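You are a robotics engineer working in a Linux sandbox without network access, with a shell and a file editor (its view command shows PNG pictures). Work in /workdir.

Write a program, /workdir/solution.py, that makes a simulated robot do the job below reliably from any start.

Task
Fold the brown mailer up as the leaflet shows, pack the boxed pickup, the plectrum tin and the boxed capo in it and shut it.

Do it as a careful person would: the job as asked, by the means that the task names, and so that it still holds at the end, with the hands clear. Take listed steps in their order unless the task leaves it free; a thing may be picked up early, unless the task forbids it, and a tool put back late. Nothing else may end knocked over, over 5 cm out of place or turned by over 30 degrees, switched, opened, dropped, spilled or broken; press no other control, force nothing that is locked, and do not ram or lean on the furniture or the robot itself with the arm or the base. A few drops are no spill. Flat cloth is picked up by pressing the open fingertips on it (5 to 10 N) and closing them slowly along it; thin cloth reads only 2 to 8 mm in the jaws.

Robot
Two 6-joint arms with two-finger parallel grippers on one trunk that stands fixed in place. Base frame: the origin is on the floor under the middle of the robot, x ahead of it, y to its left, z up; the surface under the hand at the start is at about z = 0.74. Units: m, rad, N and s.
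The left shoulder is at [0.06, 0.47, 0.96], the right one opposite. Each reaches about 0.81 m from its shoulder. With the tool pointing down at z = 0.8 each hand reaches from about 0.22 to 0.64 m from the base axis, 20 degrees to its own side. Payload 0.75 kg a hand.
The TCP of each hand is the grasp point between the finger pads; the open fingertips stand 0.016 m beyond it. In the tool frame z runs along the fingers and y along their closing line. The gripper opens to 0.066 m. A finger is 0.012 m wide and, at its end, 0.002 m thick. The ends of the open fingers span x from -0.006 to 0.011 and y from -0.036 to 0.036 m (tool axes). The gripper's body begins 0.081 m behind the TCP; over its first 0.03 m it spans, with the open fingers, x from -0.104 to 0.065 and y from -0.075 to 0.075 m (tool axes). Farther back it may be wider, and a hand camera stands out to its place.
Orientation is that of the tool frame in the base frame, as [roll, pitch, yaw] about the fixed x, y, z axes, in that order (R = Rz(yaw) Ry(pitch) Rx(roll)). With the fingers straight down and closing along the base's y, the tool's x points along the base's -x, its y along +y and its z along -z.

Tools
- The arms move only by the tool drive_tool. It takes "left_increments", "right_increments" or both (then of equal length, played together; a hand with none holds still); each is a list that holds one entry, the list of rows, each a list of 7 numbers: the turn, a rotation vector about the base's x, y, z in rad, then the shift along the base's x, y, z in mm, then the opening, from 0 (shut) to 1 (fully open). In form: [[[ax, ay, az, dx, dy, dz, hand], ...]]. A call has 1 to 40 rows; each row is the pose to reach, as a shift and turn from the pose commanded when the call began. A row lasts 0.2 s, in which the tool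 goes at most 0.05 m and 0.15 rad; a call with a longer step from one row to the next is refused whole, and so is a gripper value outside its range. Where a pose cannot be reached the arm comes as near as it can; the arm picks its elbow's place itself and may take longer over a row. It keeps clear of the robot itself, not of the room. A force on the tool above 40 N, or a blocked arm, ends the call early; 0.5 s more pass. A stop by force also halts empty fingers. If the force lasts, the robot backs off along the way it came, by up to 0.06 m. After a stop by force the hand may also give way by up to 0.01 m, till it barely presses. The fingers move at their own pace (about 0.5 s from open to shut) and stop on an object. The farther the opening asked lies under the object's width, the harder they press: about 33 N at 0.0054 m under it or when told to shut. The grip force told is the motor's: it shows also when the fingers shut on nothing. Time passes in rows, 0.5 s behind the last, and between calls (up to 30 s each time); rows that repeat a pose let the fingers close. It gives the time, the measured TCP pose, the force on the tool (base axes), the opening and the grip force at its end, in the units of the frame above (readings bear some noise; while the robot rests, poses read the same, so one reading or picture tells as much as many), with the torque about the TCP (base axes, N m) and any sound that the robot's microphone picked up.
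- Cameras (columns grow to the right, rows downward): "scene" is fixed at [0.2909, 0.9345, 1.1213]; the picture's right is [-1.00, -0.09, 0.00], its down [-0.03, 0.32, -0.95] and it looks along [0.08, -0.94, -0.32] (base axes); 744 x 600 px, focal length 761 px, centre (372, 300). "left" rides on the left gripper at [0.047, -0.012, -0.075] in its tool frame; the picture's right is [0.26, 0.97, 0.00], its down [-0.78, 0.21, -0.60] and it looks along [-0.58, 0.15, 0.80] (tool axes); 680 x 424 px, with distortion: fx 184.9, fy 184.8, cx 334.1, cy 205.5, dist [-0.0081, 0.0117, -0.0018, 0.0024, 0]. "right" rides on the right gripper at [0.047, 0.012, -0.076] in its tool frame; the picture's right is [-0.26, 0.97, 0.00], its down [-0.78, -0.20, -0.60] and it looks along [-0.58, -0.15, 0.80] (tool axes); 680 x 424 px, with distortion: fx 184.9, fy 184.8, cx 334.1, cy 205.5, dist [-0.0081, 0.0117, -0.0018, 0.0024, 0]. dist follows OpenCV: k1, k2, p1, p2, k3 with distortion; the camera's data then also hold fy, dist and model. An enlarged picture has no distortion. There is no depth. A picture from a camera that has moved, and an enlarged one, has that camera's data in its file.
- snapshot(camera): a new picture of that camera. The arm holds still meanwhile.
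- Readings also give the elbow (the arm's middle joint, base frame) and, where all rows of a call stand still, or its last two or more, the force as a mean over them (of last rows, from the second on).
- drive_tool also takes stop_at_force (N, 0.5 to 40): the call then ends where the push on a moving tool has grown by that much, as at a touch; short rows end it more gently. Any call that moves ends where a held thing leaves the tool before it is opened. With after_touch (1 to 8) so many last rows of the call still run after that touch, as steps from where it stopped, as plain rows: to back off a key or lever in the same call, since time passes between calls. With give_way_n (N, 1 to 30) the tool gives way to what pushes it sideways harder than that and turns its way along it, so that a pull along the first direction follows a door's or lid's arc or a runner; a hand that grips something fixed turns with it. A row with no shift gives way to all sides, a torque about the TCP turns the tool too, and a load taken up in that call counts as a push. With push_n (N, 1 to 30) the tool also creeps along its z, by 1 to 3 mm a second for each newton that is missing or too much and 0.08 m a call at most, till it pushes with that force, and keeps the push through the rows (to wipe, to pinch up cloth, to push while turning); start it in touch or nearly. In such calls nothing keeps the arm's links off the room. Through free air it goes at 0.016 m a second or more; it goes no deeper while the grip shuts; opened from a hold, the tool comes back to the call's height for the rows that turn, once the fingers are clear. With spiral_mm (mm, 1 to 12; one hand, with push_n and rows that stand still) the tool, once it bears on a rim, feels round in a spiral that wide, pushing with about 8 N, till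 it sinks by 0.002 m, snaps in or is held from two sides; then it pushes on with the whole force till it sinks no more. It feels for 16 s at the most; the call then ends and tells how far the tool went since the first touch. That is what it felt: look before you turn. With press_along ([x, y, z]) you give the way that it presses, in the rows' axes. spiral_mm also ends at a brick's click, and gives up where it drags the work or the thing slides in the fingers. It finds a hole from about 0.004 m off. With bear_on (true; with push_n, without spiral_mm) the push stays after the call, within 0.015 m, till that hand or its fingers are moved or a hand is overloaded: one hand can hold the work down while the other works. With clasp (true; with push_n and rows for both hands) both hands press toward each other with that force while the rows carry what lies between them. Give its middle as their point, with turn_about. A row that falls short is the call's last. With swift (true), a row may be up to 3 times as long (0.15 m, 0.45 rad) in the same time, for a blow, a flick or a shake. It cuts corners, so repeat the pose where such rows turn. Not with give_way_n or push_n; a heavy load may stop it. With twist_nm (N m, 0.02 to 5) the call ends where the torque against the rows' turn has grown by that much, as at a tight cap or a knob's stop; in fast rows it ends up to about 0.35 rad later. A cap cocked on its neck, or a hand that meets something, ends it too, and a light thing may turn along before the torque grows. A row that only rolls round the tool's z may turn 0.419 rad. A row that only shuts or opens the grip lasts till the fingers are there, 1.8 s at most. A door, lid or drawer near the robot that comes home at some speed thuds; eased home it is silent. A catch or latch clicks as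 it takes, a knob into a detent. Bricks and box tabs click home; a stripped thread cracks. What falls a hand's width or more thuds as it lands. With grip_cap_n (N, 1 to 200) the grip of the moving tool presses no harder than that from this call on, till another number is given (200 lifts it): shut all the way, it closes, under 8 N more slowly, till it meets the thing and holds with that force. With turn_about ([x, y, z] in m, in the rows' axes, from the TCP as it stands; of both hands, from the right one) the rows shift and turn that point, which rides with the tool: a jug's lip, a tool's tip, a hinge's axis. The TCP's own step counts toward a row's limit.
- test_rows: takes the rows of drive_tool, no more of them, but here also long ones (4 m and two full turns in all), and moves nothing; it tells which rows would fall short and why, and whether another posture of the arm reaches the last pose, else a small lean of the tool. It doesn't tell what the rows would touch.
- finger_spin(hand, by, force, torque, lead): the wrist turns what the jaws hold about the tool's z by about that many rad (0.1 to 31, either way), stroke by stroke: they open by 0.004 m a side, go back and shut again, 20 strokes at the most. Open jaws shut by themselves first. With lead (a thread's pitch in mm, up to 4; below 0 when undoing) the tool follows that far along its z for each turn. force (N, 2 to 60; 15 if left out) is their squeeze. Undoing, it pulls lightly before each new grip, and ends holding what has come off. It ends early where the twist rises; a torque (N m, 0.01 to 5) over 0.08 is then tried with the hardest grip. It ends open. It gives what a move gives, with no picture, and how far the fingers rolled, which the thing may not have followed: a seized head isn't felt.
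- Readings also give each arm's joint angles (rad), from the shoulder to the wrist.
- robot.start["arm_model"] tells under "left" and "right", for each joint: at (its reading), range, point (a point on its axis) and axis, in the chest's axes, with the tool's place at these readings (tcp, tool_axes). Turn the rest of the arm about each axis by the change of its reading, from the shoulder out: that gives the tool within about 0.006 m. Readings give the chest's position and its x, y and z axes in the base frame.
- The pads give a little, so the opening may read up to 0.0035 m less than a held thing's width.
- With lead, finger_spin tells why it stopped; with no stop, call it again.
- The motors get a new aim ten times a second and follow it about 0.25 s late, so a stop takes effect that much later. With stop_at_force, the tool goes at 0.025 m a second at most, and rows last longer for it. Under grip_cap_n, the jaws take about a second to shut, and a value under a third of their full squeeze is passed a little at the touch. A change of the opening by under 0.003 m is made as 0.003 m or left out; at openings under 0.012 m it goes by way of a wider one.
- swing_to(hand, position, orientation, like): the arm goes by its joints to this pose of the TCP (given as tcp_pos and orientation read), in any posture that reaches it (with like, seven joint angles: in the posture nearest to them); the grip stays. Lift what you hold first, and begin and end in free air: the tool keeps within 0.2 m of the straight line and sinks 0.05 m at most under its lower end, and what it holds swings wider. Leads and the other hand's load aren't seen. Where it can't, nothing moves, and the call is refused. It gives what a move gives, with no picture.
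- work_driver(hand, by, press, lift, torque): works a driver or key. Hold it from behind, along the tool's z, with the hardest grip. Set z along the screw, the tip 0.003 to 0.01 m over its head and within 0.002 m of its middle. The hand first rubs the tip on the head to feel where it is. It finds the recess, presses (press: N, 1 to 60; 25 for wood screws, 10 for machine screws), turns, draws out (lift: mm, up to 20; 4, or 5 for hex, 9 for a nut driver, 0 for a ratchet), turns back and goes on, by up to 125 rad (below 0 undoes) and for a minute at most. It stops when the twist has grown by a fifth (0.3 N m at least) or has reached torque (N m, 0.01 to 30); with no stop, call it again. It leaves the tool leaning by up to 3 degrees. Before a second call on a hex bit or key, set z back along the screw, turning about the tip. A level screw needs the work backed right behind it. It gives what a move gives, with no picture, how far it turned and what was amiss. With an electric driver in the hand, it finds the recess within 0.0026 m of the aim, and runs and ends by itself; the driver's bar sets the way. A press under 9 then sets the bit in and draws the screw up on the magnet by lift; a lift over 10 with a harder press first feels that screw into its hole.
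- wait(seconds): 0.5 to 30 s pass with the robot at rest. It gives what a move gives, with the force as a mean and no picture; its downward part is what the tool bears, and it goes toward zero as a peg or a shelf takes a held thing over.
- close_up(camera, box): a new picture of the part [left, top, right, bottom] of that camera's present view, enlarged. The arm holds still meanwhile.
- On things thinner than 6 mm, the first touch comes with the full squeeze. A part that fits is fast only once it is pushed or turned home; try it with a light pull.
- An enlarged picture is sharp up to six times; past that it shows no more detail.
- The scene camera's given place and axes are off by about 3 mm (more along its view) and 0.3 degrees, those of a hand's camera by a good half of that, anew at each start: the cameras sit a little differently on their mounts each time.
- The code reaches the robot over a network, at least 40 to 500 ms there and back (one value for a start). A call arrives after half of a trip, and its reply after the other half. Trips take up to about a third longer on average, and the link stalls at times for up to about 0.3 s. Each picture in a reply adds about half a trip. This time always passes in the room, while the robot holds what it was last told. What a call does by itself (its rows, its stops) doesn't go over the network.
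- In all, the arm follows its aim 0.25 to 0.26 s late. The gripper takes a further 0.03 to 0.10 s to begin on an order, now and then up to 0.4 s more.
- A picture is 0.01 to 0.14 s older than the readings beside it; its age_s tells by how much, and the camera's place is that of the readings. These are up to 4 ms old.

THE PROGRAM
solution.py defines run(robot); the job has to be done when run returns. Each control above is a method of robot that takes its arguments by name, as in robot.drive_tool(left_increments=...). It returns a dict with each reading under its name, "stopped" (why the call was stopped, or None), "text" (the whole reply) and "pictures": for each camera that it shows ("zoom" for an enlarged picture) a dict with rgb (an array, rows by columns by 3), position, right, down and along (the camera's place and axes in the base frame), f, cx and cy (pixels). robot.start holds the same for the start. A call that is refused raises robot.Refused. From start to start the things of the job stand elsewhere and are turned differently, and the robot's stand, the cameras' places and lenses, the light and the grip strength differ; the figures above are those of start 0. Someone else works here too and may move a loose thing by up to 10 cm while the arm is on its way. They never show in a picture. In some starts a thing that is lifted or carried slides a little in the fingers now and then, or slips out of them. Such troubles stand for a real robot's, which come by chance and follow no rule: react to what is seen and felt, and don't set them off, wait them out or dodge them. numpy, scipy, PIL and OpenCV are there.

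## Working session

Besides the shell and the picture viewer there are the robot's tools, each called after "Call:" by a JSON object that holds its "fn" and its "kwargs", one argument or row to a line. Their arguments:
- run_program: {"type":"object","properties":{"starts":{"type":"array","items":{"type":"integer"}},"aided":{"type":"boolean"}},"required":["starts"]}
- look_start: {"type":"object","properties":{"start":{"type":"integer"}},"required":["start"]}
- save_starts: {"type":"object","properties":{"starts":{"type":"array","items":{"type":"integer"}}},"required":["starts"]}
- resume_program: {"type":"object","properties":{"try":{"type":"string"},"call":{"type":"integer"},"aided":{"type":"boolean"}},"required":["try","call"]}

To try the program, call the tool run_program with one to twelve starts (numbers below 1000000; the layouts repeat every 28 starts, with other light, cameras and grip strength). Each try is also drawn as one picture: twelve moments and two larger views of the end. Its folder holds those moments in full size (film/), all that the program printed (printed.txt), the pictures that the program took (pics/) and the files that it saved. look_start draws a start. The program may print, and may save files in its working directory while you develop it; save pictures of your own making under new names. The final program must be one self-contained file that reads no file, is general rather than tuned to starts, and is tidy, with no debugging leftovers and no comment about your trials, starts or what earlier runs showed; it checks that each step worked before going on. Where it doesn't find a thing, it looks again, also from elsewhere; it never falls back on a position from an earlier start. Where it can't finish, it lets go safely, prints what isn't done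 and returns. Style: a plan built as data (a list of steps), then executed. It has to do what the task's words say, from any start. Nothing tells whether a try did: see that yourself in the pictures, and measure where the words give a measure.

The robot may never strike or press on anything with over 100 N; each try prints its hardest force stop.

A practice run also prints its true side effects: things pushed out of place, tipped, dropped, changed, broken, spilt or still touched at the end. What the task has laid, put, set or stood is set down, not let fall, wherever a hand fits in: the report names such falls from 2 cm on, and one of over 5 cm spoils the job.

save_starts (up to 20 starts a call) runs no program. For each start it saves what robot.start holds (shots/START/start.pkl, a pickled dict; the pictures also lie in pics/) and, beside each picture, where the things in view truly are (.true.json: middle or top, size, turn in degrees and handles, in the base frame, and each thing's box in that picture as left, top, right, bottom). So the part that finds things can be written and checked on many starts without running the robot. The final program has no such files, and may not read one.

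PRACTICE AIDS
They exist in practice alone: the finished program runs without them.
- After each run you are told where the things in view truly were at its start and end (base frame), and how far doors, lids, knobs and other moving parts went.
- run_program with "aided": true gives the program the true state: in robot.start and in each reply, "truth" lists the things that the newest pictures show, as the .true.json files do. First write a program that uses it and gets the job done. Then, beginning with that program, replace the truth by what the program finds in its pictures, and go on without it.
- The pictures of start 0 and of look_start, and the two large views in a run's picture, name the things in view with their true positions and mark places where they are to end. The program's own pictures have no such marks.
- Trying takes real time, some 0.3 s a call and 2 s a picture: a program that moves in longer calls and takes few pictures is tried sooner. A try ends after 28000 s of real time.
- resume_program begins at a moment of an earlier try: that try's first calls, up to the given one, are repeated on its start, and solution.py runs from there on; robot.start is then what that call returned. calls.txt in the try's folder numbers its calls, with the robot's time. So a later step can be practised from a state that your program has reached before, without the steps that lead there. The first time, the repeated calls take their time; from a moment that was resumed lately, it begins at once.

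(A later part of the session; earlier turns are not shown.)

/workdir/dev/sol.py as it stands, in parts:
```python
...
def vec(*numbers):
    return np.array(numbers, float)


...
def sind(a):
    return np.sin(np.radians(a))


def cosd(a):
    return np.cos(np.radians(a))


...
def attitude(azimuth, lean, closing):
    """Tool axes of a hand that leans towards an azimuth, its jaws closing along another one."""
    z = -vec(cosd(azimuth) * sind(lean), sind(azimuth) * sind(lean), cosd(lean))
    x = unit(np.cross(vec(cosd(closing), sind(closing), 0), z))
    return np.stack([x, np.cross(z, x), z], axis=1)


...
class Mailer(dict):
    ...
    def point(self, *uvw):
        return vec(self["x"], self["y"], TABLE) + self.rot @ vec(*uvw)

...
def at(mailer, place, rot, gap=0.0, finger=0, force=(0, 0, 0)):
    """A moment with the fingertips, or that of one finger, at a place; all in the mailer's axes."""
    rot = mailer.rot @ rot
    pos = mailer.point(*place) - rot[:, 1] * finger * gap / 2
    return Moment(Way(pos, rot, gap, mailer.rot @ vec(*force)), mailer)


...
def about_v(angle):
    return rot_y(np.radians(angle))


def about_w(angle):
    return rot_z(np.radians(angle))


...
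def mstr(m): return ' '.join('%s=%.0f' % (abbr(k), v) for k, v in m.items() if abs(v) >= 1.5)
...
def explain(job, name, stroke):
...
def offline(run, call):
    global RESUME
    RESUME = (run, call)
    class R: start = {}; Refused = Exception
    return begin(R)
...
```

```bash
cd /workdir && cat src/c_vision.py src/d_room.py src/f_job.py
```

```text
# ------------------------------------------------------------------ seeing the mailer

# What the open fingers hide in the left hand's picture; the right one's is its mirror image.
FINGER_OUTLINES = (
    [(-20, 105), (80, 130), (281, 131), (277, 170), (172, 350), (136, 371), (95, 430), (-20, 430)],
    [(396, 163), (546, 232), (700, 252), (700, 430), (458, 430), (419, 366), (381, 190)])


def chart_blank():
    """A map of the flat blank in millimetres, and samples along all its edges and creases."""
    chart, samples = np.full((480, 520), -1, np.int16), []
    for index, panel in enumerate(PANELS.values()):
        cv2.fillPoly(chart, [np.int32((panel.outline + CHART_ORIGIN)[:, ::-1].round())], index)
        for a, b in zip(panel.outline, np.roll(panel.outline, -1, axis=0)):
            count, along = int(np.linalg.norm(b - a) / 4), unit(b - a)
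            samples += [(index, *(a + (b - a) * (k + 0.5) / count), 0, along[1], -along[0], 0)
                        for k in range(count)]
    samples = np.array(samples)
    return chart, samples[:, 0].astype(int), samples[:, 1:4], samples[:, 4:]


CHART_ORIGIN = vec(150, 260)
CHART, EDGE_PANELS, EDGE_POINTS, EDGE_OUTWARD = chart_blank()


def dots(a, b):
    return np.sum(a * b, axis=-1)


def units(v):
    return v / (np.linalg.norm(v, axis=-1, keepdims=True) + 1e-9)


def carry(frames, panels, points):
    return np.einsum("nij,nj->ni", frames[0][panels], points) + frames[1][panels]


def cast(frames, eye, rays):
    """For each ray, the first panel that it meets (or -1), and after how many of its lengths."""
    origins = np.einsum("pji,pj->pi", frames[0], eye - frames[1])[:, None]
    rays = rays @ frames[0]
    reach = -origins[..., 2] / np.where(np.abs(rays[..., 2]) < 1e-9, 1e-9, rays[..., 2])
    cells = origins[..., :2] + reach[..., None] * rays[..., :2] + CHART_ORIGIN + 0.5
    cells = np.clip(cells, 0, np.array(CHART.shape) - 1).astype(int)
    hit = (CHART[cells[..., 0], cells[..., 1]] == np.arange(len(NAMES))[:, None]) & (reach > 0)
    reach = np.where(hit, reach, np.inf)
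    return np.where(hit.any(axis=0), reach.argmin(axis=0), -1), reach.min(axis=0)


class View:
    """A picture from a hand's camera."""

    def __init__(self, picture, arm):
        self.arm, self.joints = arm, arm.joints
        pos, rot = arm.chain(arm.joints)[:2]
        axes = np.stack([picture[key] for key in ("right", "down", "along")], axis=1)
        self.mount = ((np.array(picture["position"]) * 1000 - pos) @ rot, rot.T @ axes)
        self.focus = vec(picture["f"], picture["fy"])
        self.centre = vec(picture["cx"], picture["cy"]) - 0.5
        self.lens = picture["dist"]
        self.rgb = cv2.GaussianBlur(picture["rgb"].astype(np.float32), (0, 0), 0.8)
        self.light = self.rgb.sum(axis=2) + 10
        self.tint = (self.rgb[..., 0] - self.rgb[..., 2]) / self.light
        free = np.pad(np.ones((self.light.shape[0] - 4, self.light.shape[1] - 4), np.float32), 2)
        for outline in map(np.array, FINGER_OUTLINES):
            if arm.name == "right":
                outline[:, 0] = 668 - outline[:, 0]
            cv2.fillPoly(free, [np.int32(outline)], 0)
        self.free, self.usable = free, free * (self.light > 85)

    def imagined(self, q):
        """The same camera with the arm in another posture."""
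        view = copy.copy(self)
        view.joints, view.usable = q, self.free
        return view

    def pose(self):
        pos, rot = self.arm.chain(self.joints + self.arm.offset)[:2]
        return pos + rot @ (self.mount[0] + self.arm.camera_shift), rot @ self.mount[1]

    def project(self, points):
        eye, axes = self.pose()
        local = (points - eye) @ axes
        flat = np.clip(local[..., :2] / np.maximum(local[..., 2:], 1e-3), -3, 3)
        x, y, r2 = flat[..., 0], flat[..., 1], dots(flat, flat)
        k1, k2, p1, p2, k3 = self.lens
        gain = 1 + r2 * (k1 + r2 * (k2 + r2 * k3)) + 2 * (p1 * y + p2 * x)
        return (flat * gain[..., None] + r2[..., None] * vec(p2, p1)) * self.focus + self.centre

    def sample(self, image, pixels):
        """Values of one of this view's images at an array (rows, columns, 2) of pixels."""
        return cv2.remap(image, pixels.astype(np.float32), None, cv2.INTER_LINEAR)

    def edges(self, mailer):
        """Edges of the mailer that this view should show, and which of them are its outline."""
        frames, eye = mailer.frames(), self.pose()[0]
        sight = carry(frames, EDGE_PANELS, EDGE_POINTS) - eye
        seen = self.sample(self.usable, self.project(eye + sight)[None])[0] > 0.99
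        seen[0] |= not seen.any()
        panels, points, sight = EDGE_PANELS[seen], EDGE_POINTS[seen], sight[seen]
        normal = frames[0][panels, :, 2]
        outward = np.einsum("nij,nj->ni", frames[0][panels], EDGE_OUTWARD[seen])
        along = np.cross(normal, outward)
        across = units(np.cross(along, sight))
        across *= np.sign(dots(across, outward))[:, None]
        facing = -np.sign(dots(sight, normal))
        points[:, 2] = facing * CARD / 2 * (facing * dots(normal, across) > 0)
        distance = np.linalg.norm(sight, axis=1)
        (own, reach), (near, _), (far, far_reach) = (
            cast(frames, eye, sight + across * (distance * pixels / self.focus[0])[:, None])
            for pixels in (-1.5, 2.5, 6))
        shown = (own == panels) | ((own < 0) & (np.abs(dots(units(sight), normal)) < 0.3))
        outline = (near < 0) & (far < 0)
        contrast = (far >= 0) & (near >= 0) & (
            (np.abs(dots(frames[0][far, :, 2], normal)) < 0.85) | ((far_reach - 1) * distance > 25))
        keep = shown & (outline | contrast)
        pixels = self.project(eye + sight[keep])
        tangent = units(self.project(eye + (sight + along)[keep]) - pixels)
        normals = tangent[:, ::-1] * vec(1, -1)
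        normals *= np.sign(dots(self.project(eye + (sight + across)[keep]) - pixels, normals))[:, None]
        return panels[keep], points[keep], normals, outline[keep]

    def matches(self, mailer, radius):
        """For each such edge, the strongest one in the picture within radius pixels of it."""
        panels, points, normals, outline = self.edges(mailer)
        if not len(panels):
            return Matches(panels, points, normals, normals, np.zeros(0), np.zeros(0), outline)
        pixels = self.project(carry(mailer.frames(), panels, points))
        steps = np.arange(-radius - 1.5, radius + 1.6, 0.5)
        lines = pixels[:, None] + normals[:, None] * steps[:, None]
        tint, light, usable = (self.sample(image, lines)
                               for image in (self.tint, self.light, self.usable))
        strength = np.where(outline[:, None], (tint[:, :-6] - tint[:, 6:]) / 0.05,
                            np.abs(np.log((light[:, :-6] + 1) / (light[:, 6:] + 1))) / 0.1)
        strength *= (usable[:, :-6] > 0.99) & (usable[:, 6:] > 0.99) & (tint[:, :-6] > 0.12)
        best = (np.sqrt(np.maximum(strength, 0)) * (1 - 0.3 * (steps[3:-3] / radius) ** 2)).argmax(1)
        miss = steps[3:-3][best]
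        found = (strength[np.arange(len(best)), best] > 1) & (np.abs(miss) < radius)
        return Matches(panels, points, normals, pixels + normals * miss[:, None], miss,
                       found * np.where(outline, 1.0, 0.6), outline)


OFFSET_SPREAD = [0.02, 0.015, 0.02, 0.05, 0.03, 0.03]
Matches = namedtuple("Matches", "panels points normals targets miss weights outline")


def fit(views, mailer, spreads, radii=(14, 10, 7, 5, 3, 3), arms=()):
    """Move the named values of the mailer, and the arms' calibration, till its edges fit."""
    def apply(x):
        for arm, offset in zip(arms, x[len(spreads):].reshape(-1, 6)):
            arm.offset = offset
        return mailer.but(dict(zip(spreads, x)))

    def misses(x):
        frames = apply(x).frames()
        return np.concatenate([dots(view.project(carry(frames, m.panels, m.points)) - m.targets,
                                    m.normals) for view, m in zip(views, matches)])

    expected = np.concatenate([[mailer[key] for key in spreads], np.zeros(6 * len(arms))])
    scale = np.concatenate([list(spreads.values())] + [OFFSET_SPREAD] * len(arms))
    x = np.concatenate([expected[:len(spreads)]] + [arm.offset for arm in arms])
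    for radius in radii:
        matches = [view.matches(apply(x), radius) for view in views]
        trust = np.concatenate([m.weights for m in matches])
        miss = misses(x)
        slopes = np.stack([(misses(x + step) - miss) * 1e3 for step in np.diag(scale) / 1e3], axis=1)
        width, step = max(radius / 5, 0.7), np.zeros(len(x))
        for _ in range(8):
            weights = trust / (width ** 2 + (miss + slopes @ step) ** 2) / 8
            step = -np.linalg.solve(slopes.T * weights @ slopes + np.eye(len(x)),
                                    slopes.T @ (weights * miss) + (x - expected) / scale)
        x = x + step * scale
    return apply(x)


def agreement(views, mailer, names=NAMES, within=2.0):
    """How many outline samples of some panels lie on an edge, and how many are in view."""
    good = total = 0
    for view in views:
        m = view.matches(mailer, 4)
        chosen = m.outline & np.isin(m.panels, [NAMES.index(name) for name in names])
        good += np.sum(chosen & (m.weights > 0) & (np.abs(m.miss) <= within))
        total += np.sum(chosen)
    return good, total


TABLE_GRID = np.stack(np.meshgrid(np.arange(-100, 900, 4.0), np.arange(-400, 760, 4.0), [TABLE],
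                                  indexing="ij"), axis=-1)[:, :, 0]


def find_blank(views):
    """The place of the flat blank on the table, roughly, and the share of it that was seen."""
    on_table = (TABLE_GRID[..., 0] > 185) & (TABLE_GRID[..., 0] < 700)
    evidence = np.zeros(on_table.shape, np.float32)
    for view in views:
        pixels = view.project(TABLE_GRID)
        tint = view.sample(view.tint, pixels)
        usable = on_table & (view.sample(view.usable, pixels) > 0.99)
        plain = tint[usable & (tint > 0) & (tint < 0.32)]
        if len(plain) > 200:
            split = cv2.threshold(np.uint8(plain * 750), 0, 1, cv2.THRESH_OTSU)[0] / 750
            evidence += usable * np.clip((tint - np.clip(split, 0.1, 0.21)) / 0.04, -1, 1)
    evidence, best = np.clip(evidence, -1, 1), (0.0, None)
    cells = np.stack(np.mgrid[-85:86, -85:86], axis=-1) * 4.0
    for yaw in range(-180, 180, 4):
        local = cells @ rot_z(np.radians(yaw))[:2, :2] + CHART_ORIGIN
        shape = cv2.remap(np.float32(CHART >= 0), np.float32(local[..., ::-1]), None,
                          cv2.INTER_NEAREST)
        pattern = 2 * shape - cv2.dilate(shape, np.ones((15, 15), np.uint8))
        scores = cv2.filter2D(evidence, -1, pattern, borderType=cv2.BORDER_CONSTANT) / shape.sum()
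        cell = np.unravel_index(scores.argmax(), scores.shape)
        if scores[cell] > best[0]:
            best = (scores[cell], flat_mailer(*TABLE_GRID[cell][:2], float(yaw)))
    return best


def camera_shift(views):
    """How far a camera sits from its nominal place on the hand, told by the fingertips in view."""
    view = views[-1]
    light = np.percentile([other.light for other in views], 75, axis=0).astype(np.float32)
    pos, rot = view.arm.chain(view.joints + view.arm.offset)[:2]
    corners = np.array([(12.2, 37.5, 2), (8.8, 33, 16), (-1.2, 33, 16), (-4, 33, 2)])
    points, ahead, inside = [], [], []
    for mirror in (vec(1, 1, 1), vec(1, -1, 1)):
        for a, b in zip(corners * mirror, corners[1:] * mirror):
            for t in np.linspace(0.2, 0.8, 8):
                points.append(a + t * (b - a))
                ahead.append(points[-1] + unit(b - a))
                inside.append(vec(4, 35, 2) * mirror)

    def project(local, shift):
        return view.project(pos + (local + shift) @ rot.T)

    shift = np.zeros(3)
    for radius in (12, 8, 4, 3, 3):
        pixels = project(np.array(points), shift)
        normals = units(project(np.array(ahead), shift) - pixels)[:, ::-1] * vec(1, -1)
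        normals *= np.sign(dots(pixels - project(np.array(inside), shift), normals))[:, None]
        steps = np.linspace(-radius, radius, 61)
        profile = view.sample(light, pixels[:, None] + normals[:, None] * steps[:, None])
        dark, bright = profile.min(axis=1, keepdims=True), profile.max(axis=1, keepdims=True)
        level = np.clip((profile - dark) / (bright - dark + 1) * 2 - 0.5, 0, 1)
        miss = radius * (1 - 2 * level.mean(axis=1))
        weights = (bright[:, 0] > 1.6 * dark[:, 0]) * 1.0
        slopes = np.stack([dots(project(np.array(points), shift + step) - pixels, normals)
                           for step in np.eye(3)], axis=1)
        shift = shift + np.linalg.solve(slopes.T * weights @ slopes + np.eye(3) * 0.3,
                                        slopes.T @ (weights * miss))
    return view.arm.camera_shift - shift
# ------------------------------------------------------------------ keeping clear

Block = namedtuple("Block", "rot centre half")
FURNITURE = [Block(np.eye(3), vec(400, 0, TABLE - 100), vec(900, 1200, 100)),
             Block(np.eye(3), vec(-20, 0, 633), vec(200, 1200, 200)),
             Block(rot_y(0.35), vec(780, 120, 830), vec(90, 420, 190))]

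# Balls (x, y, z, radius; tool axes) that enclose the gripper's body and one finger when shut.
BODY_BALLS = np.array([(0, y, -90, 25) for y in (-60, -20, 20, 60)]
                      + [(48, 0, -84, 24), (-45, 0, -110, 24), (-89, 0, -117, 36),
                         (-8, 0, -130, 36), (-4, 0, -185, 42)], float)
FINGER_BALLS = np.array([(3, 1, 11, 5), (2, 4, 0, 8), (-4, 8, -14, 9), (7, 8, -14, 8),
                         (-10, 12, -32, 11), (8, 12, -32, 11), (-14, 16, -52, 14),
                         (13, 16, -52, 14), (-1, 16, -70, 17)], float)
PANEL_LOW = np.array([(*panel.outline.min(axis=0), -CARD / 2) for panel in PANELS.values()])
PANEL_HIGH = np.array([(*panel.outline.max(axis=0), CARD / 2) for panel in PANELS.values()])


def balls(arm, q, gap):
    """Rows (x, y, z, radius) of balls around the fingers (first), the hand and the arm."""
    pos, rot, _, points = arm.chain(q + arm.offset)
    finger = FINGER_BALLS + vec(0, gap / 2, 0, 0)
    hand = np.concatenate([finger, finger * vec(1, -1, 1, 1), BODY_BALLS])
    t = np.linspace(0, 1, 6)[:, None]
    links = [points[3] + t * (points[2] - points[3]), points[2] + t * (points[1] - points[2])]
    return np.column_stack([np.concatenate([pos + hand[:, :3] @ rot.T] + links),
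                            np.concatenate([hand[:, 3], np.full(12, 42.0)])])


def stack(blocks):
    return Block(*map(np.array, zip(*blocks)))


def from_blocks(spheres, blocks):
    """For each ball, its distance from the nearest of some stacked blocks."""
    local = np.abs((spheres[None, :, :3] - blocks.centre[:, None]) @ blocks.rot)
    return (np.linalg.norm(np.maximum(local - blocks.half[:, None], 0), axis=2).min(axis=0)
            - spheres[:, 3])


def from_balls(spheres, others):
    return (cdist(spheres[:, :3], others[:, :3]) - others[:, 3]).min(axis=1) - spheres[:, 3] - 10


def panel_blocks(mailer):
    rots, shifts = mailer.frames()
    centres = carry((rots, shifts), np.arange(len(NAMES)), (PANEL_LOW + PANEL_HIGH) / 2)
    return list(map(Block, rots, centres, (PANEL_HIGH - PANEL_LOW) / 2))


class Room:
    """What one arm has to keep clear of: blocks, and the other arm where it stands."""

    def __init__(self, arm, other, blocks):
        self.arm, self.blocks = arm, stack(blocks)
        self.other = balls(other, other.goal, other.way.gap)

    def clearance(self, q, gap):
        spheres = balls(self.arm, q, gap)
        return min(from_blocks(spheres, self.blocks).min(), from_balls(spheres, self.other).min())

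    def passable(self, a, b, gap, margin):
        """Whether the straight way from one posture to another keeps a margin all along."""
        length, t = np.abs(b - a) @ vec(650, 650, 520, 240, 240, 110) + 1, 0.0
        ends = [min(self.clearance(q, gap) - 2, margin) for q in (a, b)]
        while t < 1:
            needed = min(margin, ends[0] + t * length / 8, ends[1] + (1 - t) * length / 8)
            spare = self.clearance(a + t * (b - a), gap) - needed
            if spare < 0:
                return False
            t += max(spare, 12) / length
        return True

    def route(self, start, goal, gap, margin=22):
        """Postures that lead from one posture to another."""
        if self.passable(start, goal, gap, margin):
            return [goal]
        random, trees = np.random.default_rng(0), ([[start]], [[goal]])
        for attempt in range(1500):
            grown, facing = trees[attempt % 2], trees[1 - attempt % 2]
            branch = grown[random.integers(len(grown)) if random.random() < 0.5 else 0]
            pull = random.random() * 0.7
            q = (branch[-1] * (1 - pull) + facing[0][0] * pull
                 + random.normal(vec(0, -0.5, -0.2, 0, 0, 0), 1) * random.uniform(0.08, 0.4))
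            q = np.clip(q, *self.arm.limits)
            if (abs(q[4]) < 0.2 or self.clearance(q, gap) < margin + 5
                    or not self.passable(branch[-1], q, gap, margin)):
                continue
            grown.append(branch + [q])
            for other in sorted(facing, key=lambda path: np.abs(path[-1] - q).sum())[:2]:
                if self.passable(q, other[-1], gap, margin):
                    path = grown[-1] + other[::-1]
                    return (path[::-1] if attempt % 2 else path)[1:]
        raise Failed(f"no free way for the {self.arm.name} arm")
# ------------------------------------------------------------------ moving and looking

PARKED = vec(0, -0.3, 1.3, 0, 1.9, 0)
PLACE = {"x": 30.0, "y": 30.0, "yaw": 10.0}


class Job:
    """The robot, and what it knows of the things on the table."""

    def __init__(self, robot):
        self.robot, self.rig = robot, Rig(robot)
        self.arms = self.rig.arms
        self.cameras = {name: View(robot.start["pictures"][name], arm)
                        for name, arm in self.arms.items()}
        self.random = np.random.default_rng(1)
        self.mailer = None
        self.things = {}

    def room(self, name):
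        blocks = FURNITURE + list(self.things.values())
        if self.mailer:
            blocks += panel_blocks(self.mailer)
        return Room(self.arms[name], self.arms[OTHER[name]], blocks)

    def travel(self, name, q, gap=JAWS, rest=2):
        arm = self.arms[name]
        route = self.room(name).route(arm.goal, q, max(gap, arm.way.gap))
        arm.bias = np.zeros(6)
        self.rig.play({name: arm.jointwise(route, gap)}, rest)

    def park(self, name):
        if np.abs(self.arms[name].goal - PARKED).max() > 0.01:
            self.travel(name, PARKED, rest=0)

    def snap(self, name):
        return View(self.robot.snapshot(camera=name)["pictures"][name], self.arms[name])

    def view_from(self, name, q):
        self.travel(name, q, rest=3)
        return self.snap(name)

    def viewpoints(self, name, target, distances, scatter, count):
        """Free postures in which a hand's camera faces a target."""
        arm, room, found = self.arms[name], self.room(name), []
        for _ in range(count * 25):
            azimuth, closing = self.random.uniform(0, 360, 2)
            rot = attitude(azimuth, self.random.uniform(0, 50), closing)
            eye = (target + self.random.normal(0, scatter, 3) * vec(1, 1, 0)
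                   - rot[:, 2] * self.random.uniform(*distances))
            q = arm.solve(Way(eye + rot @ (TIP - self.cameras[name].mount[0]), rot))
            if (q is not None and q[4] > 0.4 and abs(q[3]) < 1.7 and abs(q[5]) < 2.8
                    and q[2] > 0.5 and room.clearance(q, JAWS) > 40):
                found.append(q)
                if len(found) == count:
                    break
        return found

    def overview(self, name, x, y):
        side = SIDES[name]
        return self.view_from(name, self.arms[name].solve(
            Way(vec(x, y, 990), attitude(90 * side, 20, 90))))


def park_both(job):
    for name in SIDES:
        job.rig.swing(name, PARKED)


def survey(job):
    """Find the flat blank, and learn from views of it where both hands truly are."""
    views = [job.overview("left", 300, 200)]
    score, job.mailer = find_blank(views)
    if score < 0.45:
        raise Failed("the mailer is not in view")
    arms = list(job.arms.values())
    job.mailer = fit(views, job.mailer, PLACE, (24, 18, 14, 10, 7, 5), arms)
    for name, side in SIDES.items():
        options = [q for q in job.viewpoints(name, job.mailer.point(40, 40 * side - 20, 0),
                                             (180, 280), 50, 90)
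                   if job.cameras[name].imagined(q).edges(job.mailer)[3].sum() > 170]
        taken = [max(options, key=lambda q: job.arms[name].tip(q)[0][2])]
        while len(taken) < 8:
            taken.append(max(options, key=lambda q: min(
                np.linalg.norm((q - other) * vec(2, 2, 2, 1.3, 1.3, 0.6)) for other in taken)))
        while taken:
            q = taken.pop(0)
            views.append(job.view_from(name, q))
            job.arms[name].camera_shift = camera_shift([v for v in views if v.arm.name == name])
            job.mailer = fit(views, job.mailer, PLACE, (24, 16, 10, 6, 4, 3), arms)
            taken.sort(key=lambda other: np.abs(other - q).max())
        job.park(name)
    for arm in arms:
        arm.way = Way(*arm.tip(arm.goal), JAWS)
    good, total = agreement(views, job.mailer)
    if good < 0.75 * total:
        raise Failed("the views of the blank do not agree")
```

```bash
cd /workdir && cat src/g_stroke.py src/h_fold.py dev/hook.py dev/x.py dev/build.sh dev/p.sh dev/mont.py
```

```text
# ------------------------------------------------------------------ strokes

# One moment of a stroke: the hand's way point, and the mailer as it should then be.
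Moment = namedtuple("Moment", "way mailer")
HALF_ROLL = np.diag([-1.0, -1.0, 1.0])


def at(mailer, place, rot, gap=0.0, finger=0, force=(0, 0, 0)):
    """A moment with the fingertips, or that of one finger, at a place; all in the mailer's axes."""
    rot = mailer.rot @ rot
    pos = mailer.point(*place) - rot[:, 1] * finger * gap / 2
    return Moment(Way(pos, rot, gap, mailer.rot @ vec(*force)), mailer)


def about_u(angle):
    return rot_x(np.radians(angle))


def about_v(angle):
    return rot_y(np.radians(angle))


def about_w(angle):
    return rot_z(np.radians(angle))


def rate(job, name, stroke, others, enough=-1000):
    """How much room (mm) an arm has all along a stroke, and the balls that it sweeps."""
    arm, postures = job.arms[name], []
    for moment in stroke:
        q = arm.solve(moment.way)
        if q is None or (postures and np.abs(q - postures[-1]).max() > 1.3):
            return -1000, None
        postures.append(q)
    postures = np.array(postures)
    worst = 120 * min((postures - arm.limits[0]).min(), (arm.limits[1] - postures).min(),
                      (postures[:, 2].min() - arm.crook - 0.13) * 0.6)
    around, swept = stack(FURNITURE[1:] + list(job.things.values())), []
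    for q, (way, mailer) in zip(postures, stroke):
        if worst < enough:
            return worst, None
        spheres = balls(arm, q, way.gap)
        below = stack(FURNITURE[:1] + panel_blocks(mailer))
        worst = min(worst, from_blocks(spheres, around).min() + 5, from_balls(spheres, others).min(),
                    from_blocks(spheres[2 * len(FINGER_BALLS):], below).min() + 5)
        swept.append(spheres)
    return worst, np.concatenate(swept)


Choice = namedtuple("Choice", "score name stroke swept")


def choices(job, name, strokes, others=None, ample=15, dislike=0.3):
    """The strokes that an arm has room for, best first; earlier ones are preferred."""
    arm, other = job.arms[name], job.arms[OTHER[name]]
    others = balls(other, other.goal, other.way.gap) if others is None else others
    found, best = [], 0
    for rank, stroke in enumerate(strokes):
        rolled = [Moment(way._replace(rot=way.rot @ HALF_ROLL), mailer) for way, mailer in stroke]
        for option in (stroke, rolled):
            room, swept = rate(job, name, option, others, 0)
            if room >= 0:
                score = min(room, ample) - dislike * rank - abs(arm.solve(option[0].way)[5]) / 3
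                found.append(Choice(score, name, option, swept))
                best = max(best, score)
        if best > ample - dislike * rank - 1:
            break
    return sorted(found, key=lambda choice: -choice.score)


def best_stroke(job, name, strokes):
    for choice in choices(job, name, strokes):
        return choice.stroke
    raise Failed(f"no room for the {name} hand")


def begin_stroke(job, name, stroke):
    job.travel(name, job.arms[name].solve(stroke[0].way), stroke[0].way.gap)
    job.rig.trim(name)


def carry_on(job, name, moments, speed=50, **options):
    """Follow moments of a stroke; if the other hand holds the mailer, it braces against them."""
    other = job.arms[OTHER[name]]
    stations = {name: job.arms[name].cartesian([moment.way for moment in moments], speed, 35)}
    if other.way.force[2] < 0:
        yielding = rot_z(other.goal[0])[:, 1]
        stations[other.name] = [
            (other.goal, other.way._replace(
                force=UP * other.way.force[2] - 0.75 * yielding * (yielding @ way.force)))
            for _, way in stations[name]]
    job.rig.play(stations, **options)
    job.mailer = moments[-1].mailer


def perform(job, name, strokes, speed=50):
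    stroke = best_stroke(job, name, strokes)
    begin_stroke(job, name, stroke)
    carry_on(job, name, stroke[1:], speed)


def holds(mailer, name, places, press, later):
    """Ways to press the mailer down at one of some places, while it takes some later shapes."""
    shoulder = vec(60, 470 * SIDES[name], 0)
    for (u, v), lean, turn, across in itertools.product(
            places, (30, 42, 15, 52), (0, -25, 25, -50, 50), (1, 0)):
        back = shoulder - mailer.point(u, v, 0)
        azimuth = np.degrees(np.arctan2(back[1], back[0])) - mailer["yaw"] + turn
        rot = attitude(azimuth, lean, azimuth + 90 * across)
        level = CARD + 5 * sind(lean) * across
        moments = [at(mailer, (u, v, level + height), rot, 24.0 * across, force=(0, 0, -force))
                   for height, force in ((25, 0), (0, 0), (0, press))]
        yield moments + [Moment(moments[-1].way, shape) for shape in later]


# A job for two hands: one makes one of some strokes, the other presses at one of some places.
Task = namedtuple("Task", "name strokes places press")


def team_up(job, tasks):
    """The best stroke of some tasks, with a hold for the other hand."""
    best = (-np.inf, None, None)
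    for rank, (name, strokes, places, press) in enumerate(tasks):
        parked = balls(job.arms[OTHER[name]], PARKED, JAWS)
        for work in choices(job, name, strokes, parked)[:4]:
            shapes = [moment.mailer for moment in work.stroke[::-2]]
            options = holds(job.mailer, OTHER[name], places, press, shapes)
            for hold in choices(job, OTHER[name], options, work.swept, 7, 0.03)[:1]:
                best = max(best, (min(work.score, hold.score + 5) - rank, work, hold),
                           key=lambda entry: entry[0])
            if best[0] > 6:
                return best[1:]
    if best[1] is None:
        raise Failed("no room for both hands")
    return best[1:]


def take_hold(job, hold):
    begin_stroke(job, hold.name, hold.stroke)
    carry_on(job, hold.name, hold.stroke[1:3])
    job.arms[hold.name].sliding *= 0.3


def let_go(job, name, rise=30):
    """Ease off, and draw the hand back along its fingers."""
    way = job.arms[name].way._replace(force=np.zeros(3))
    job.rig.follow(name, [way, way._replace(pos=way.pos - way.rot[:, 2] * rise)], rest=0)


def slide(job, name, x, y, yaw, place=(0, 0)):
    """Press the open fingers on the base and slide the mailer to another place."""
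    m = job.mailer
    path = [m.but({key: m[key] + t * (goal - m[key]) for key, goal in zip(PLACE, (x, y, yaw))})
            for t in np.linspace(0, 1, 5)]

    def stroke(rot):
        return ([at(m, (*place, height), rot, JAWS) for height in (30, CARD)]
                + [at(there, (*place, CARD), rot, JAWS, force=(0, 0, -5)) for there in path])

    perform(job, name, (stroke(attitude(azimuth, lean, azimuth + 90)) for lean in (0, 15, 30)
                        for azimuth in (180, 90 * SIDES[name])), speed=40)
    let_go(job, name)
# ------------------------------------------------------------------ folding

def lift_stroke(m, wall, v, lean, end):
    """A finger pushes on the top edge of a wall that lies on the table and takes it up by friction."""
    out, start = (1 if wall == "back" else -1), m[wall]
    height = 68.3 if abs(v) > 95 else 70.7
    low = 5 * sind(abs(lean)) - height * sind(start)

    def moment(angle, spare, rise, push, press=0.0):
        tilt = 18 - 0.6 * (angle - start)
        rot = about_v(tilt * out) @ attitude(90, lean, 90 - 90 * out)
        radial, onward = vec(cosd(angle), 0, sind(angle)), vec(-sind(angle), 0, cosd(angle))
        place = vec(61.5 + spare + low * np.tan(np.radians(tilt)), v, low + rise) + height * radial
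        force = onward * np.clip((angle - start) / 5.5, 0, min(3.3, push / 3)) - radial * push
        return at(m.but({wall: angle}), place * vec(out, 1, 1), rot, 50.0, 1,
                  (force - UP * press) * vec(out, 1, 1))

    stroke = [moment(start, 7, 25 - low, 0), moment(start, 7, 0, 0), moment(start, 7, 0, 0, 3),
              moment(start, 0, 0, 2, 3), moment(start, 0, 0, 11, 3)]
    stroke += [moment(angle, 0, 0, 11) for angle in np.linspace(start, end, 4)[1:]]
    return stroke + [moment(end - 14, 0, 0, 7), moment(end - 26, 0, 0, 0),
                     moment(end - 26, 7, 0, 0), moment(end - 26, 7, 22 - low, 0)]


def lift_back_tasks(m, end):
    """The back wall's top edge is free only in the notches between the ears and the wings."""
    return [Task(name, [lift_stroke(m, "back", 111 * side, lean, end) for lean in leans],
                 [(u, v * side) for u in (-35, -10) for v in (80, 115, 140)], 17)
            for name, side, leans in (("left", -1, (10, 0, -15, 25, -30, 40)),
                                      ("right", -1, (-30, -42)), ("left", 1, (10, 25, 40)))]


def wing_push(m, side, slant, lean, end):
    """One open finger reaches under a wing and raises the back wall with the lid."""
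    start = m["back"]

    def moment(angle, depth, spare=0.0):
        azimuth = (90 - slant) * side
        rot = about_v(-angle) @ attitude(
            azimuth, np.interp(angle, (start + 5, start + 35), (lean, 85)), azimuth)
        shape = m.but({"back": angle})
        edge = m.local(shape.on(("right wing", "left wing")[side > 0], 204, 147.7 * side, -2 - spare))
        return at(shape, edge + rot[:, 2] * depth, rot, 60.0, 1)

    depth = min(40, (143 * sind(start) - 16) / cosd(lean - start * sind(-slant)))
    angles = np.linspace(start, end, int((end - start) / 12) + 2)
    stroke = [moment(start, -25, 12), moment(start, depth, 10)]
    stroke += [moment(angle, depth) for angle in (*angles, *np.linspace(end, 0.62 * end - 20, 5)[1:])]
    return stroke + [moment(0.62 * end - 20, -20, 10)]


def raise_back_tasks(m, end):
    return [Task(name, [wing_push(m, side, slant, lean, end)
                        for lean in (58, 48) for slant in (20, 0, 40, -20)],
                 [(u, -v * side) for u, v in ((0, 45), (-25, 45), (0, 65), (-25, 65), (-25, 10))], 17)
            for name, side in SIDES.items()]
import pickle, os, time, traceback
np.set_printoptions(precision=1, suppress=True, linewidth=200)
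SHORT = {"front wall": "front", "back wall": "back", "lid": "lid", "tuck flap": "tuck"}
for _s in SIDES:
    SHORT.update({_s + " inner wall": _s + " inner", _s + " wall top": _s + " top", _s + " outer wall": _s + " outer",
                  _s + " front ear": _s + " front ear", _s + " back ear": _s + " back ear", _s + " lid wing": _s + " wing"})
def abbr(k): return ''.join(w[0] for w in k.split()).upper() if ' ' in k else k
def mstr(m): return ' '.join('%s=%.0f' % (abbr(k), v) for k, v in m.items() if abs(v) >= 1.5)
class Proxy:
    def __init__(s, robot, n=0):
        s.r = robot; s.n = n; s.start = robot.start; s.Refused = robot.Refused; s.true = {}; s.items = {}; s.fresh = set(); s.t = 0; s.note(robot.start)
    def note(s, r):
        s.t = r.get('time_s', s.t)
        for t in r.get('truth') or []:
            n = t['name']
            if n == 'brown mailer':
                s.true.update(x=t['centre'][0] * 1000, y=t['centre'][1] * 1000, yaw=(t['yaw'] + 270) % 360 - 180, z=t['centre'][2] * 1000 - 741, tilt=t['tilt']); s.fresh |= {'x', 'y', 'yaw', 'z', 'tilt'}
            elif 'now' in t:
                k = SHORT.get(n[13:], n); s.true[k] = t['now']; s.fresh.add(k)
            else: s.items[n] = t
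    def __getattr__(s, k):
        f = getattr(s.r, k)
        def g(**kw):
            s.n += 1; r = f(**kw); s.fresh = set(); s.note(r)
            if r.get('stopped'): print('  STOP', s.n, r['stopped'])
            for w in ('click', 'thud', 'crack', 'sound', 'heard'):
                if w in r['text']:
                    print('  SOUND', s.n, [l for l in r['text'].split('\n') if w in l], {a: b for a, b in r.items() if 'sound' in a or 'hear' in a}); break
            return r
        return g
def cp(job, label):
    d = dict(arms={n: {k: (tuple(v) if k == 'way' else v) for k, v in a.__dict__.items()} for n, a in job.arms.items()},
             mailer=job.mailer and dict(job.mailer), things={k: tuple(v) for k, v in job.things.items()}, true=job.robot.true, items=job.robot.items, pics=job.pics0,
             extra={k: v for k, v in job.__dict__.items() if k not in ('robot', 'rig', 'arms', 'cameras', 'mailer', 'things', 'pics0')})
    pickle.dump(d, open('cp_%d.pkl' % job.robot.n, 'wb')); print('== CP', job.robot.n, label, 't=%.0f' % job.robot.t)
def begin(robot):
    if not RESUME:
        job = Job(Proxy(robot)); job.pics0 = {k: v for k, v in robot.start.items() if k != 'truth'}; return job
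    d = pickle.load(open('/workdir/runs/%s/cp_%d.pkl' % RESUME, 'rb'))
    p = Proxy(robot, RESUME[1]); p.start = d['pics']; p.true = d['true']; p.items = d['items']; job = Job(p); job.pics0 = d['pics']
    for n, a in job.arms.items(): a.__dict__.update(d['arms'][n]); a.way = Way(*a.way)
    job.mailer = d['mailer'] and Mailer(d['mailer']); job.things = {k: Block(*v) for k, v in d['things'].items()}; job.__dict__.update(d['extra'])
    return job
def zoom(job, tag='', uvw=(0, 0, 50), size=420, adopt=False):
    p = job.pics0['pictures']['scene']; d = job.mailer.point(*uvw) / 1000 - p['position']; z = d @ p['along']
    x = p['f'] * (d @ p['right']) / z + p['cx']; y = p['f'] * (d @ p['down']) / z + p['cy']; h = min(size / 2000 * p['f'] / z, 299)
    x = np.clip(x, h * 1.24, 744 - h * 1.24); y = np.clip(y, h, 600 - h)
    job.robot.close_up(camera='scene', box=[int(x - h * 1.24), int(y - h), int(x + h * 1.24), int(y + h)])
    print(' ', job.robot.n, tag, 'T:', mstr({k: v for k, v in job.robot.true.items() if k in job.robot.fresh}))
    if adopt: adopt_truth(job)
def adopt_truth(job):
    job.mailer = job.mailer.but({k: v for k, v in job.robot.true.items() if k in job.mailer and k not in PLACE})
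def tips(job, name):
    a = job.arms[name]; p, r = a.tip(); M = job.mailer
    print('   ', name, 'tip', M.local(p), 'aim', M.local(a.way.pos), 'gap %.1f' % a.gap, 'F', np.array(job.rig.reply[name + '_contact_force']) @ M.rot)
def run(robot):
    job = begin(robot)
    try: experiment(job)
    except Exception: print(traceback.format_exc()[-900:])
    if HIDE: print(' ' * 1800)
HIDE = False
def W(job, uvw, az, lean, closing=None, gap=0., force=(0, 0, 0), finger=0):
    M = job.mailer; R = M.rot @ attitude(az, lean, az if closing is None else closing)
    low = -np.sign(R[2, 1]) if finger else 0
    return Way(M.point(*uvw) - R[:, 1] * low * finger * gap / 2, R, gap, M.rot @ vec(*force))
def goto(job, name, way):
    q = job.arms[name].solve(way)
    if q is None: raise Failed('unreach %s' % job.mailer.local(way.pos))
    job.travel(name, q, way.gap); job.rig.trim(name)
def ftip(job, name):
    a = job.arms[name]; p, r = a.tip(); M = job.mailer; low = -np.sign(r[2, 1])
    print('   ', name, 'finger', M.local(p + r[:, 1] * low * a.gap / 2), 'err', (p - a.way.pos) @ M.rot, 'gap %.1f' % a.gap, 'F', np.array(job.rig.reply[name + '_contact_force']) @ M.rot)
def hz(job, name, tag='', box=(200, 90, 470, 260)):
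    job.robot.close_up(camera=name, box=list(box))
    print(' ', job.robot.n, tag, 'T:', mstr({k: v for k, v in job.robot.true.items() if k in job.robot.fresh}))
def sync(job):
    "adopt truth incl. place, keeping the calibration's own offset"
    t = job.robot.true
    if not hasattr(job, 'gauge'): job.gauge = {k: job.mailer[k] - t[k] for k in PLACE}
    adopt_truth(job); job.mailer = job.mailer.but({k: t[k] + job.gauge[k] for k in PLACE})
def watch(job, name, moments, speed=50, cam=None, every=1):
    for i in range(0, len(moments), every):
        carry_on(job, name, moments[i:i + every], speed)
        a = job.arms[name]; print('    err', (a.tip()[0] - a.way.pos) @ job.mailer.rot, 'gap %.0f' % a.gap, end='')
        if cam == 'scene': zoom(job, '%d' % (i + every - 1))
        else:
            job.robot.snapshot(camera=cam or name); print(' ', job.robot.n, i + every - 1, 'T:', mstr({k: v for k, v in job.robot.true.items() if k in job.robot.fresh}))
def explain(job, name, stroke):
    arm, other = job.arms[name], job.arms[OTHER[name]]
    for roll in (np.eye(3), HALF_ROLL):
        print(' roll')
        for way, mailer in stroke:
            q = arm.solve(way._replace(rot=way.rot @ roll))
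            if q is None: print('   unreach', mailer.local(way.pos)); continue
            sp = balls(arm, q, way.gap); a = from_blocks(sp, stack(FURNITURE[1:] + list(job.things.values()))); b = from_blocks(sp, stack(FURNITURE[:1] + panel_blocks(mailer)))
            print('  ', mailer.local(way.pos).round(), np.round(q, 2).tolist(), 'around %.0f #%d card %.0f #%d' % (a.min(), a.argmin(), b[18:].min(), b[18:].argmin() + 18))
def offline(run, call):
    global RESUME
    RESUME = (run, call)
    class R: start = {}; Refused = Exception
    return begin(R)
def desc(job, c):
    w, m = c.stroke[min(2, len(c.stroke) - 1)]; z = -w.rot[:, 2] @ m.rot; y = w.rot[:, 1] @ m.rot; x = w.rot[:, 0] @ m.rot
    return '%s %.0f at %s lean %.0f az %.0f close %.0f cam %s' % (c.name, c.score, m.local(w.pos).round(), np.degrees(np.arccos(z[2])), np.degrees(np.arctan2(z[1], z[0])), np.degrees(np.arctan2(y[1], y[0])), x.round(1))
def T(job,*keys): return ' '.join('%s=%.1f'%(abbr(k),job.robot.true[k]) for k in keys)
def do(job, tasks, speed=40, every=None, cam='scene', split=None, keep=False):
    work,hold=team_up(job,tasks); print(desc(job,work),'|',desc(job,hold))
    take_hold(job,hold); begin_stroke(job,work.name,work.stroke)
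    if every: watch(job,work.name,work.stroke[1:],speed,cam,every)
    else: carry_on(job,work.name,work.stroke[1:],speed)
    zoom(job,'after'); sync(job)
    job.park(work.name); let_go(job,hold.name); job.park(hold.name); zoom(job,'free'); sync(job)
RESUME = ('027_start2',81)
def experiment(job):
    m=job.mailer; F=about_w(90)
    def mo(a,du=0,dw=0,push=0,press=0,tilt=None,gap=50,r=67):
        t=18-0.6*a if tilt is None else tilt
        rot=F@about_v(t)@attitude(90,0,0); lift=min(a/18,1)*1.8*(push>0)
        return at(m,F@vec(176.3+r*cosd(a)+du,0,r*sind(a)+dw),rot,gap,1,F@vec(-push*cosd(a)-lift*sind(a),0,-press-push*sind(a)+lift*cosd(a)))
    def show(tag):
        job.robot.snapshot(camera='left'); print('  ',job.robot.n,tag,T(job,'left outer','left top','left inner'),'fresh' if {'left top','left inner'}<=job.robot.fresh else 'STALE')
    st=best_stroke(job,'left',[[mo(0,8,25),mo(0,8),mo(0,8,0,0,3),mo(0,0,0,2,3),mo(0,0,0,7,3),mo(15,push=7),mo(30,push=7),mo(45,push=7),mo(30,push=5),mo(18),mo(18,8),mo(18,8,30)]])
    begin_stroke(job,'left',st); carry_on(job,'left',st[1:8],30); show('top'); carry_on(job,'left',st[8:],30); show('rel'); cp(job,'flap')
    R=np.eye(3) if st[0].way.rot[:,1]@m.rot[:,1]>0 else HALF_ROLL
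    def hook(a,spare=0,depth=14):
        t=np.interp(a,(20,90,170),(25,15,-20)); rot=F@about_v(t)@attitude(90,0,0)
        edge=vec(174+68*cosd(a)+spare,0,68*sind(a)+2); tip=edge+(about_v(t)@-UP)*min(depth,edge[2]-3)
        if a>95: tip=vec(174+55*cosd(a-3)+spare*sind(a),0,55*sind(a-3)+2-spare*cosd(a))
        x=at(m,F@tip,rot,20,1); return Moment(x.way._replace(rot=x.way.rot@R),m)
    now=15
    for peak,hold in ((60,0),(90,0),(90,0),(90,30),(120,0),(150,0),(150,30),(172,0)):
        now=job.robot.true['left top']+job.robot.true['left inner']
        carry_on(job,'left',[hook(now,8,-20),hook(now,8)],60)
        carry_on(job,'left',[hook(a) for a in np.linspace(now,peak,7)],60); show('peak %d'%peak)
        if hold: job.robot.wait(seconds=hold); show(' held')
        back=0.35*peak
        carry_on(job,'left',[hook(a) for a in np.linspace(peak,back,7)]+[hook(back,8),hook(back,8,-20)],60); show('   rest')
        if hold: job.robot.wait(seconds=hold); show('   later')
#!/bin/sh
# build.sh [experiment files...] : concatenate src + extras into solution.py
cd /workdir
python3 - "$@" <<'P'
import sys,glob
parts=[open(f).read().rstrip('\n') for f in sorted(glob.glob('src/*.py'))+sys.argv[1:]]
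s='\n\n\n'.join(p.lstrip('\n') for p in parts)+'\n'
open('solution.py','w').write(s); open('dev/sol.py','w').write(s)
compile(s,'solution.py','exec')
P
#!/bin/sh
# last run's printed
cd /workdir/runs; for d in $(ls -d $(ls | tail -1 | cut -c1-3)_*); do echo "#### $d"; grep -v '^ *$' $d/printed.txt | cut -c1-${1:-200}; done
import cv2,sys,numpy as np,glob
# mont.py out cols width gain files...
out,cols,w,gain=sys.argv[1],int(sys.argv[2]),int(sys.argv[3]),float(sys.argv[4])
ims=[]
for f in sys.argv[5:]:
    im=cv2.imread(f); im=(255*(im/255.)**(1/gain)).astype(np.uint8)
    im=cv2.resize(im,(w,int(im.shape[0]*w/im.shape[1])),interpolation=cv2.INTER_AREA)
    cv2.putText(im,f.split('/')[-1][:-4],(4,16),0,.55,(0,255,255),2); ims.append(im)
H=max(i.shape[0] for i in ims); ims=[np.pad(i,((0,H-i.shape[0]),(0,0),(0,0))) for i in ims]
while len(ims)%cols: ims.append(ims[0]*0)
cv2.imwrite(out,np.vstack([np.hstack(ims[i:i+cols]) for i in range(0,len(ims),cols)]))
```

View /workdir/dev/leaf.png

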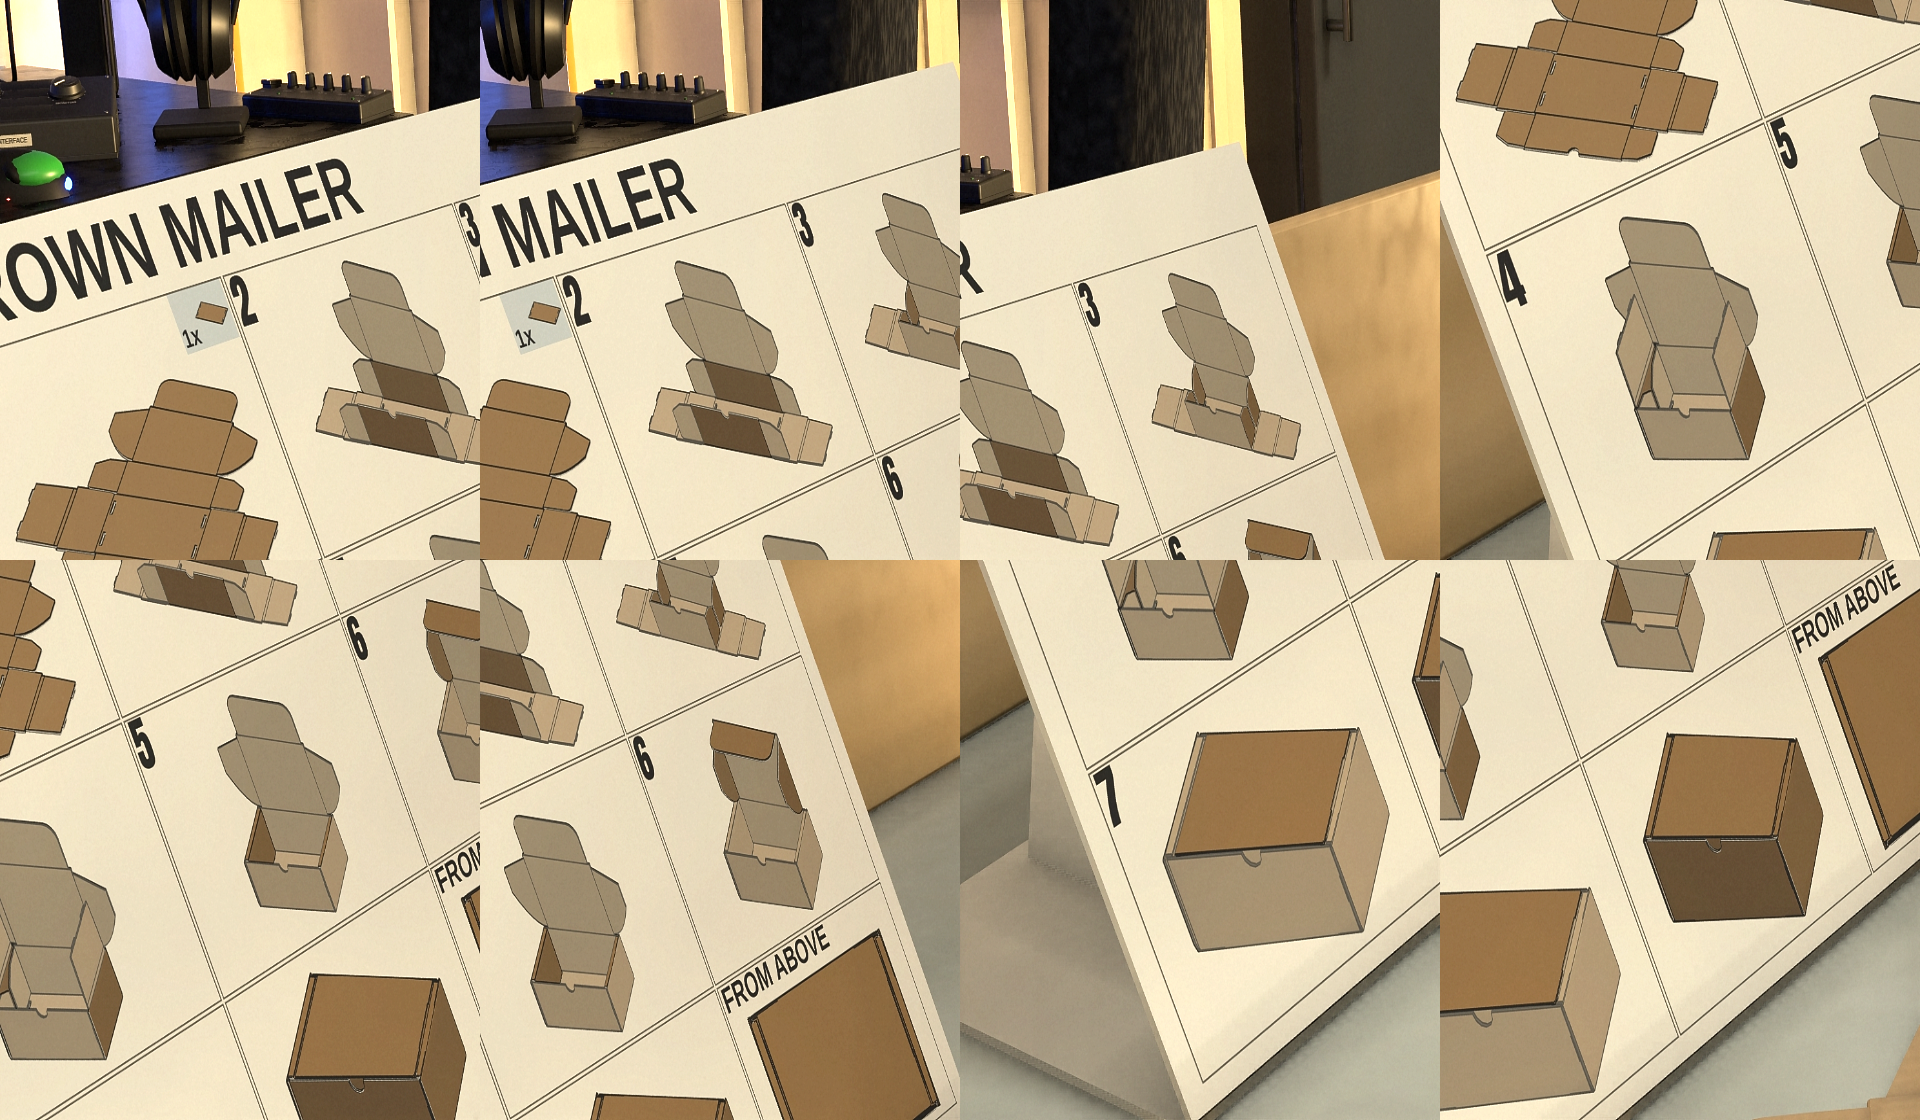

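```bash
cd /workdir && cat > /tmp/t.py <<'E'
import sys; sys.path.insert(0,'dev')
from sol import *
import sol
job=offline('027_start2',81)
m=job.mailer; F=about_w(90)
print(mstr(m))
def mo(a,du=0,dw=0,push=0,press=0,tilt=None,gap=50,r=67):
    t=18-0.6*a if tilt is None else tilt
    rot=F@about_v(t)@attitude(90,0,0); lift=min(a/18,1)*1.8*(push>0)
    return at(m,F@vec(176.3+r*cosd(a)+du,0,r*sind(a)+dw),rot,gap,1,F@vec(-push*cosd(a)-lift*sind(a),0,-press-push*sind(a)+lift*cosd(a)))
explain(job,'left',[mo(0,8,25),mo(0,8),mo(45,push=7)])
print(m.point(0,243,0))
E
python3 /tmp/t.py; ls runs/027_start2 runs/027_start2/film | head -50; cat runs/027_start2/printed.txt | head -60
```

```text
back=34 RW=-2 x=283 y=149 yaw=15
 roll
   [  0. 228.  33.] [-0.21, -0.02, 2.82, -1.06, 0.32, 0.46] around 7 #7 card 90 #21
   [  0. 228.   8.] [-0.21, 0.14, 2.82, -1.55, 0.26, 0.98] around -14 #22 card 65 #21
   [  0. 199.  43.] [-0.69, 0.09, 2.5, 0.07, 0.67, -1.07] around 27 #22 card 91 #24
 roll
   [  0. 228.  33.] [-0.23, -0.03, 2.84, -1.09, 0.31, -2.67] around -1 #15 card 90 #18
   [  0. 228.   8.] [-0.23, 0.13, 2.84, -1.62, 0.26, -2.12] around -6 #18 card 65 #18
   [  0. 199.  43.] [-0.72, 0.08, 2.51, 0.06, 0.67, 2.05] around 21 #13 card 105 #22
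[221.1 383.6 740. ]
runs/027_start2:
calls.txt
cp_81.pkl
film
film.png
pics
printed.txt
solution.py

runs/027_start2/film:
00_168s.png
01_168s.png
02_177s.png
03_177s.png
04_177s.png
05_177s.png
06_188s.png
07_188s.png
08_188s.png
09_188s.png
10_191s.png
11_191s.png
100 left 14 at [180. 101.  43.] lean 53 az 83 close -132 cam [ 0.9 -0.3  0.3]
    err [0.2 0.1 0.4] gap 60  69 1 T: x=289 y=147 yaw=14 back=20
    err [3.7 0.8 0.7] gap 60  71 3 T: x=289 y=147 yaw=14 z=2 back=36 lid=2 LW=6
    err [4.7 1.9 1. ] gap 60  73 5 T: x=289 y=147 yaw=15 z=2 back=57 lid=5 LW=6
    err [5.5 0.6 1.9] gap 60  75 7 T: x=288 y=147 yaw=15 z=2 back=80 lid=6 LW=6
    err [3.1 0.6 0.5] gap 60  77 9 T: x=288 y=147 yaw=15 back=79 lid=5 LW=5
    err [2.  1.9 1. ] gap 60  79 11 T: x=288 y=147 yaw=15 back=52 lid=2 LW=3
    err [0.7 0.6 1.2] gap 60  81 13 T: x=288 y=147 yaw=15 back=34 RW=-2
== CP 81 raised t=190
```

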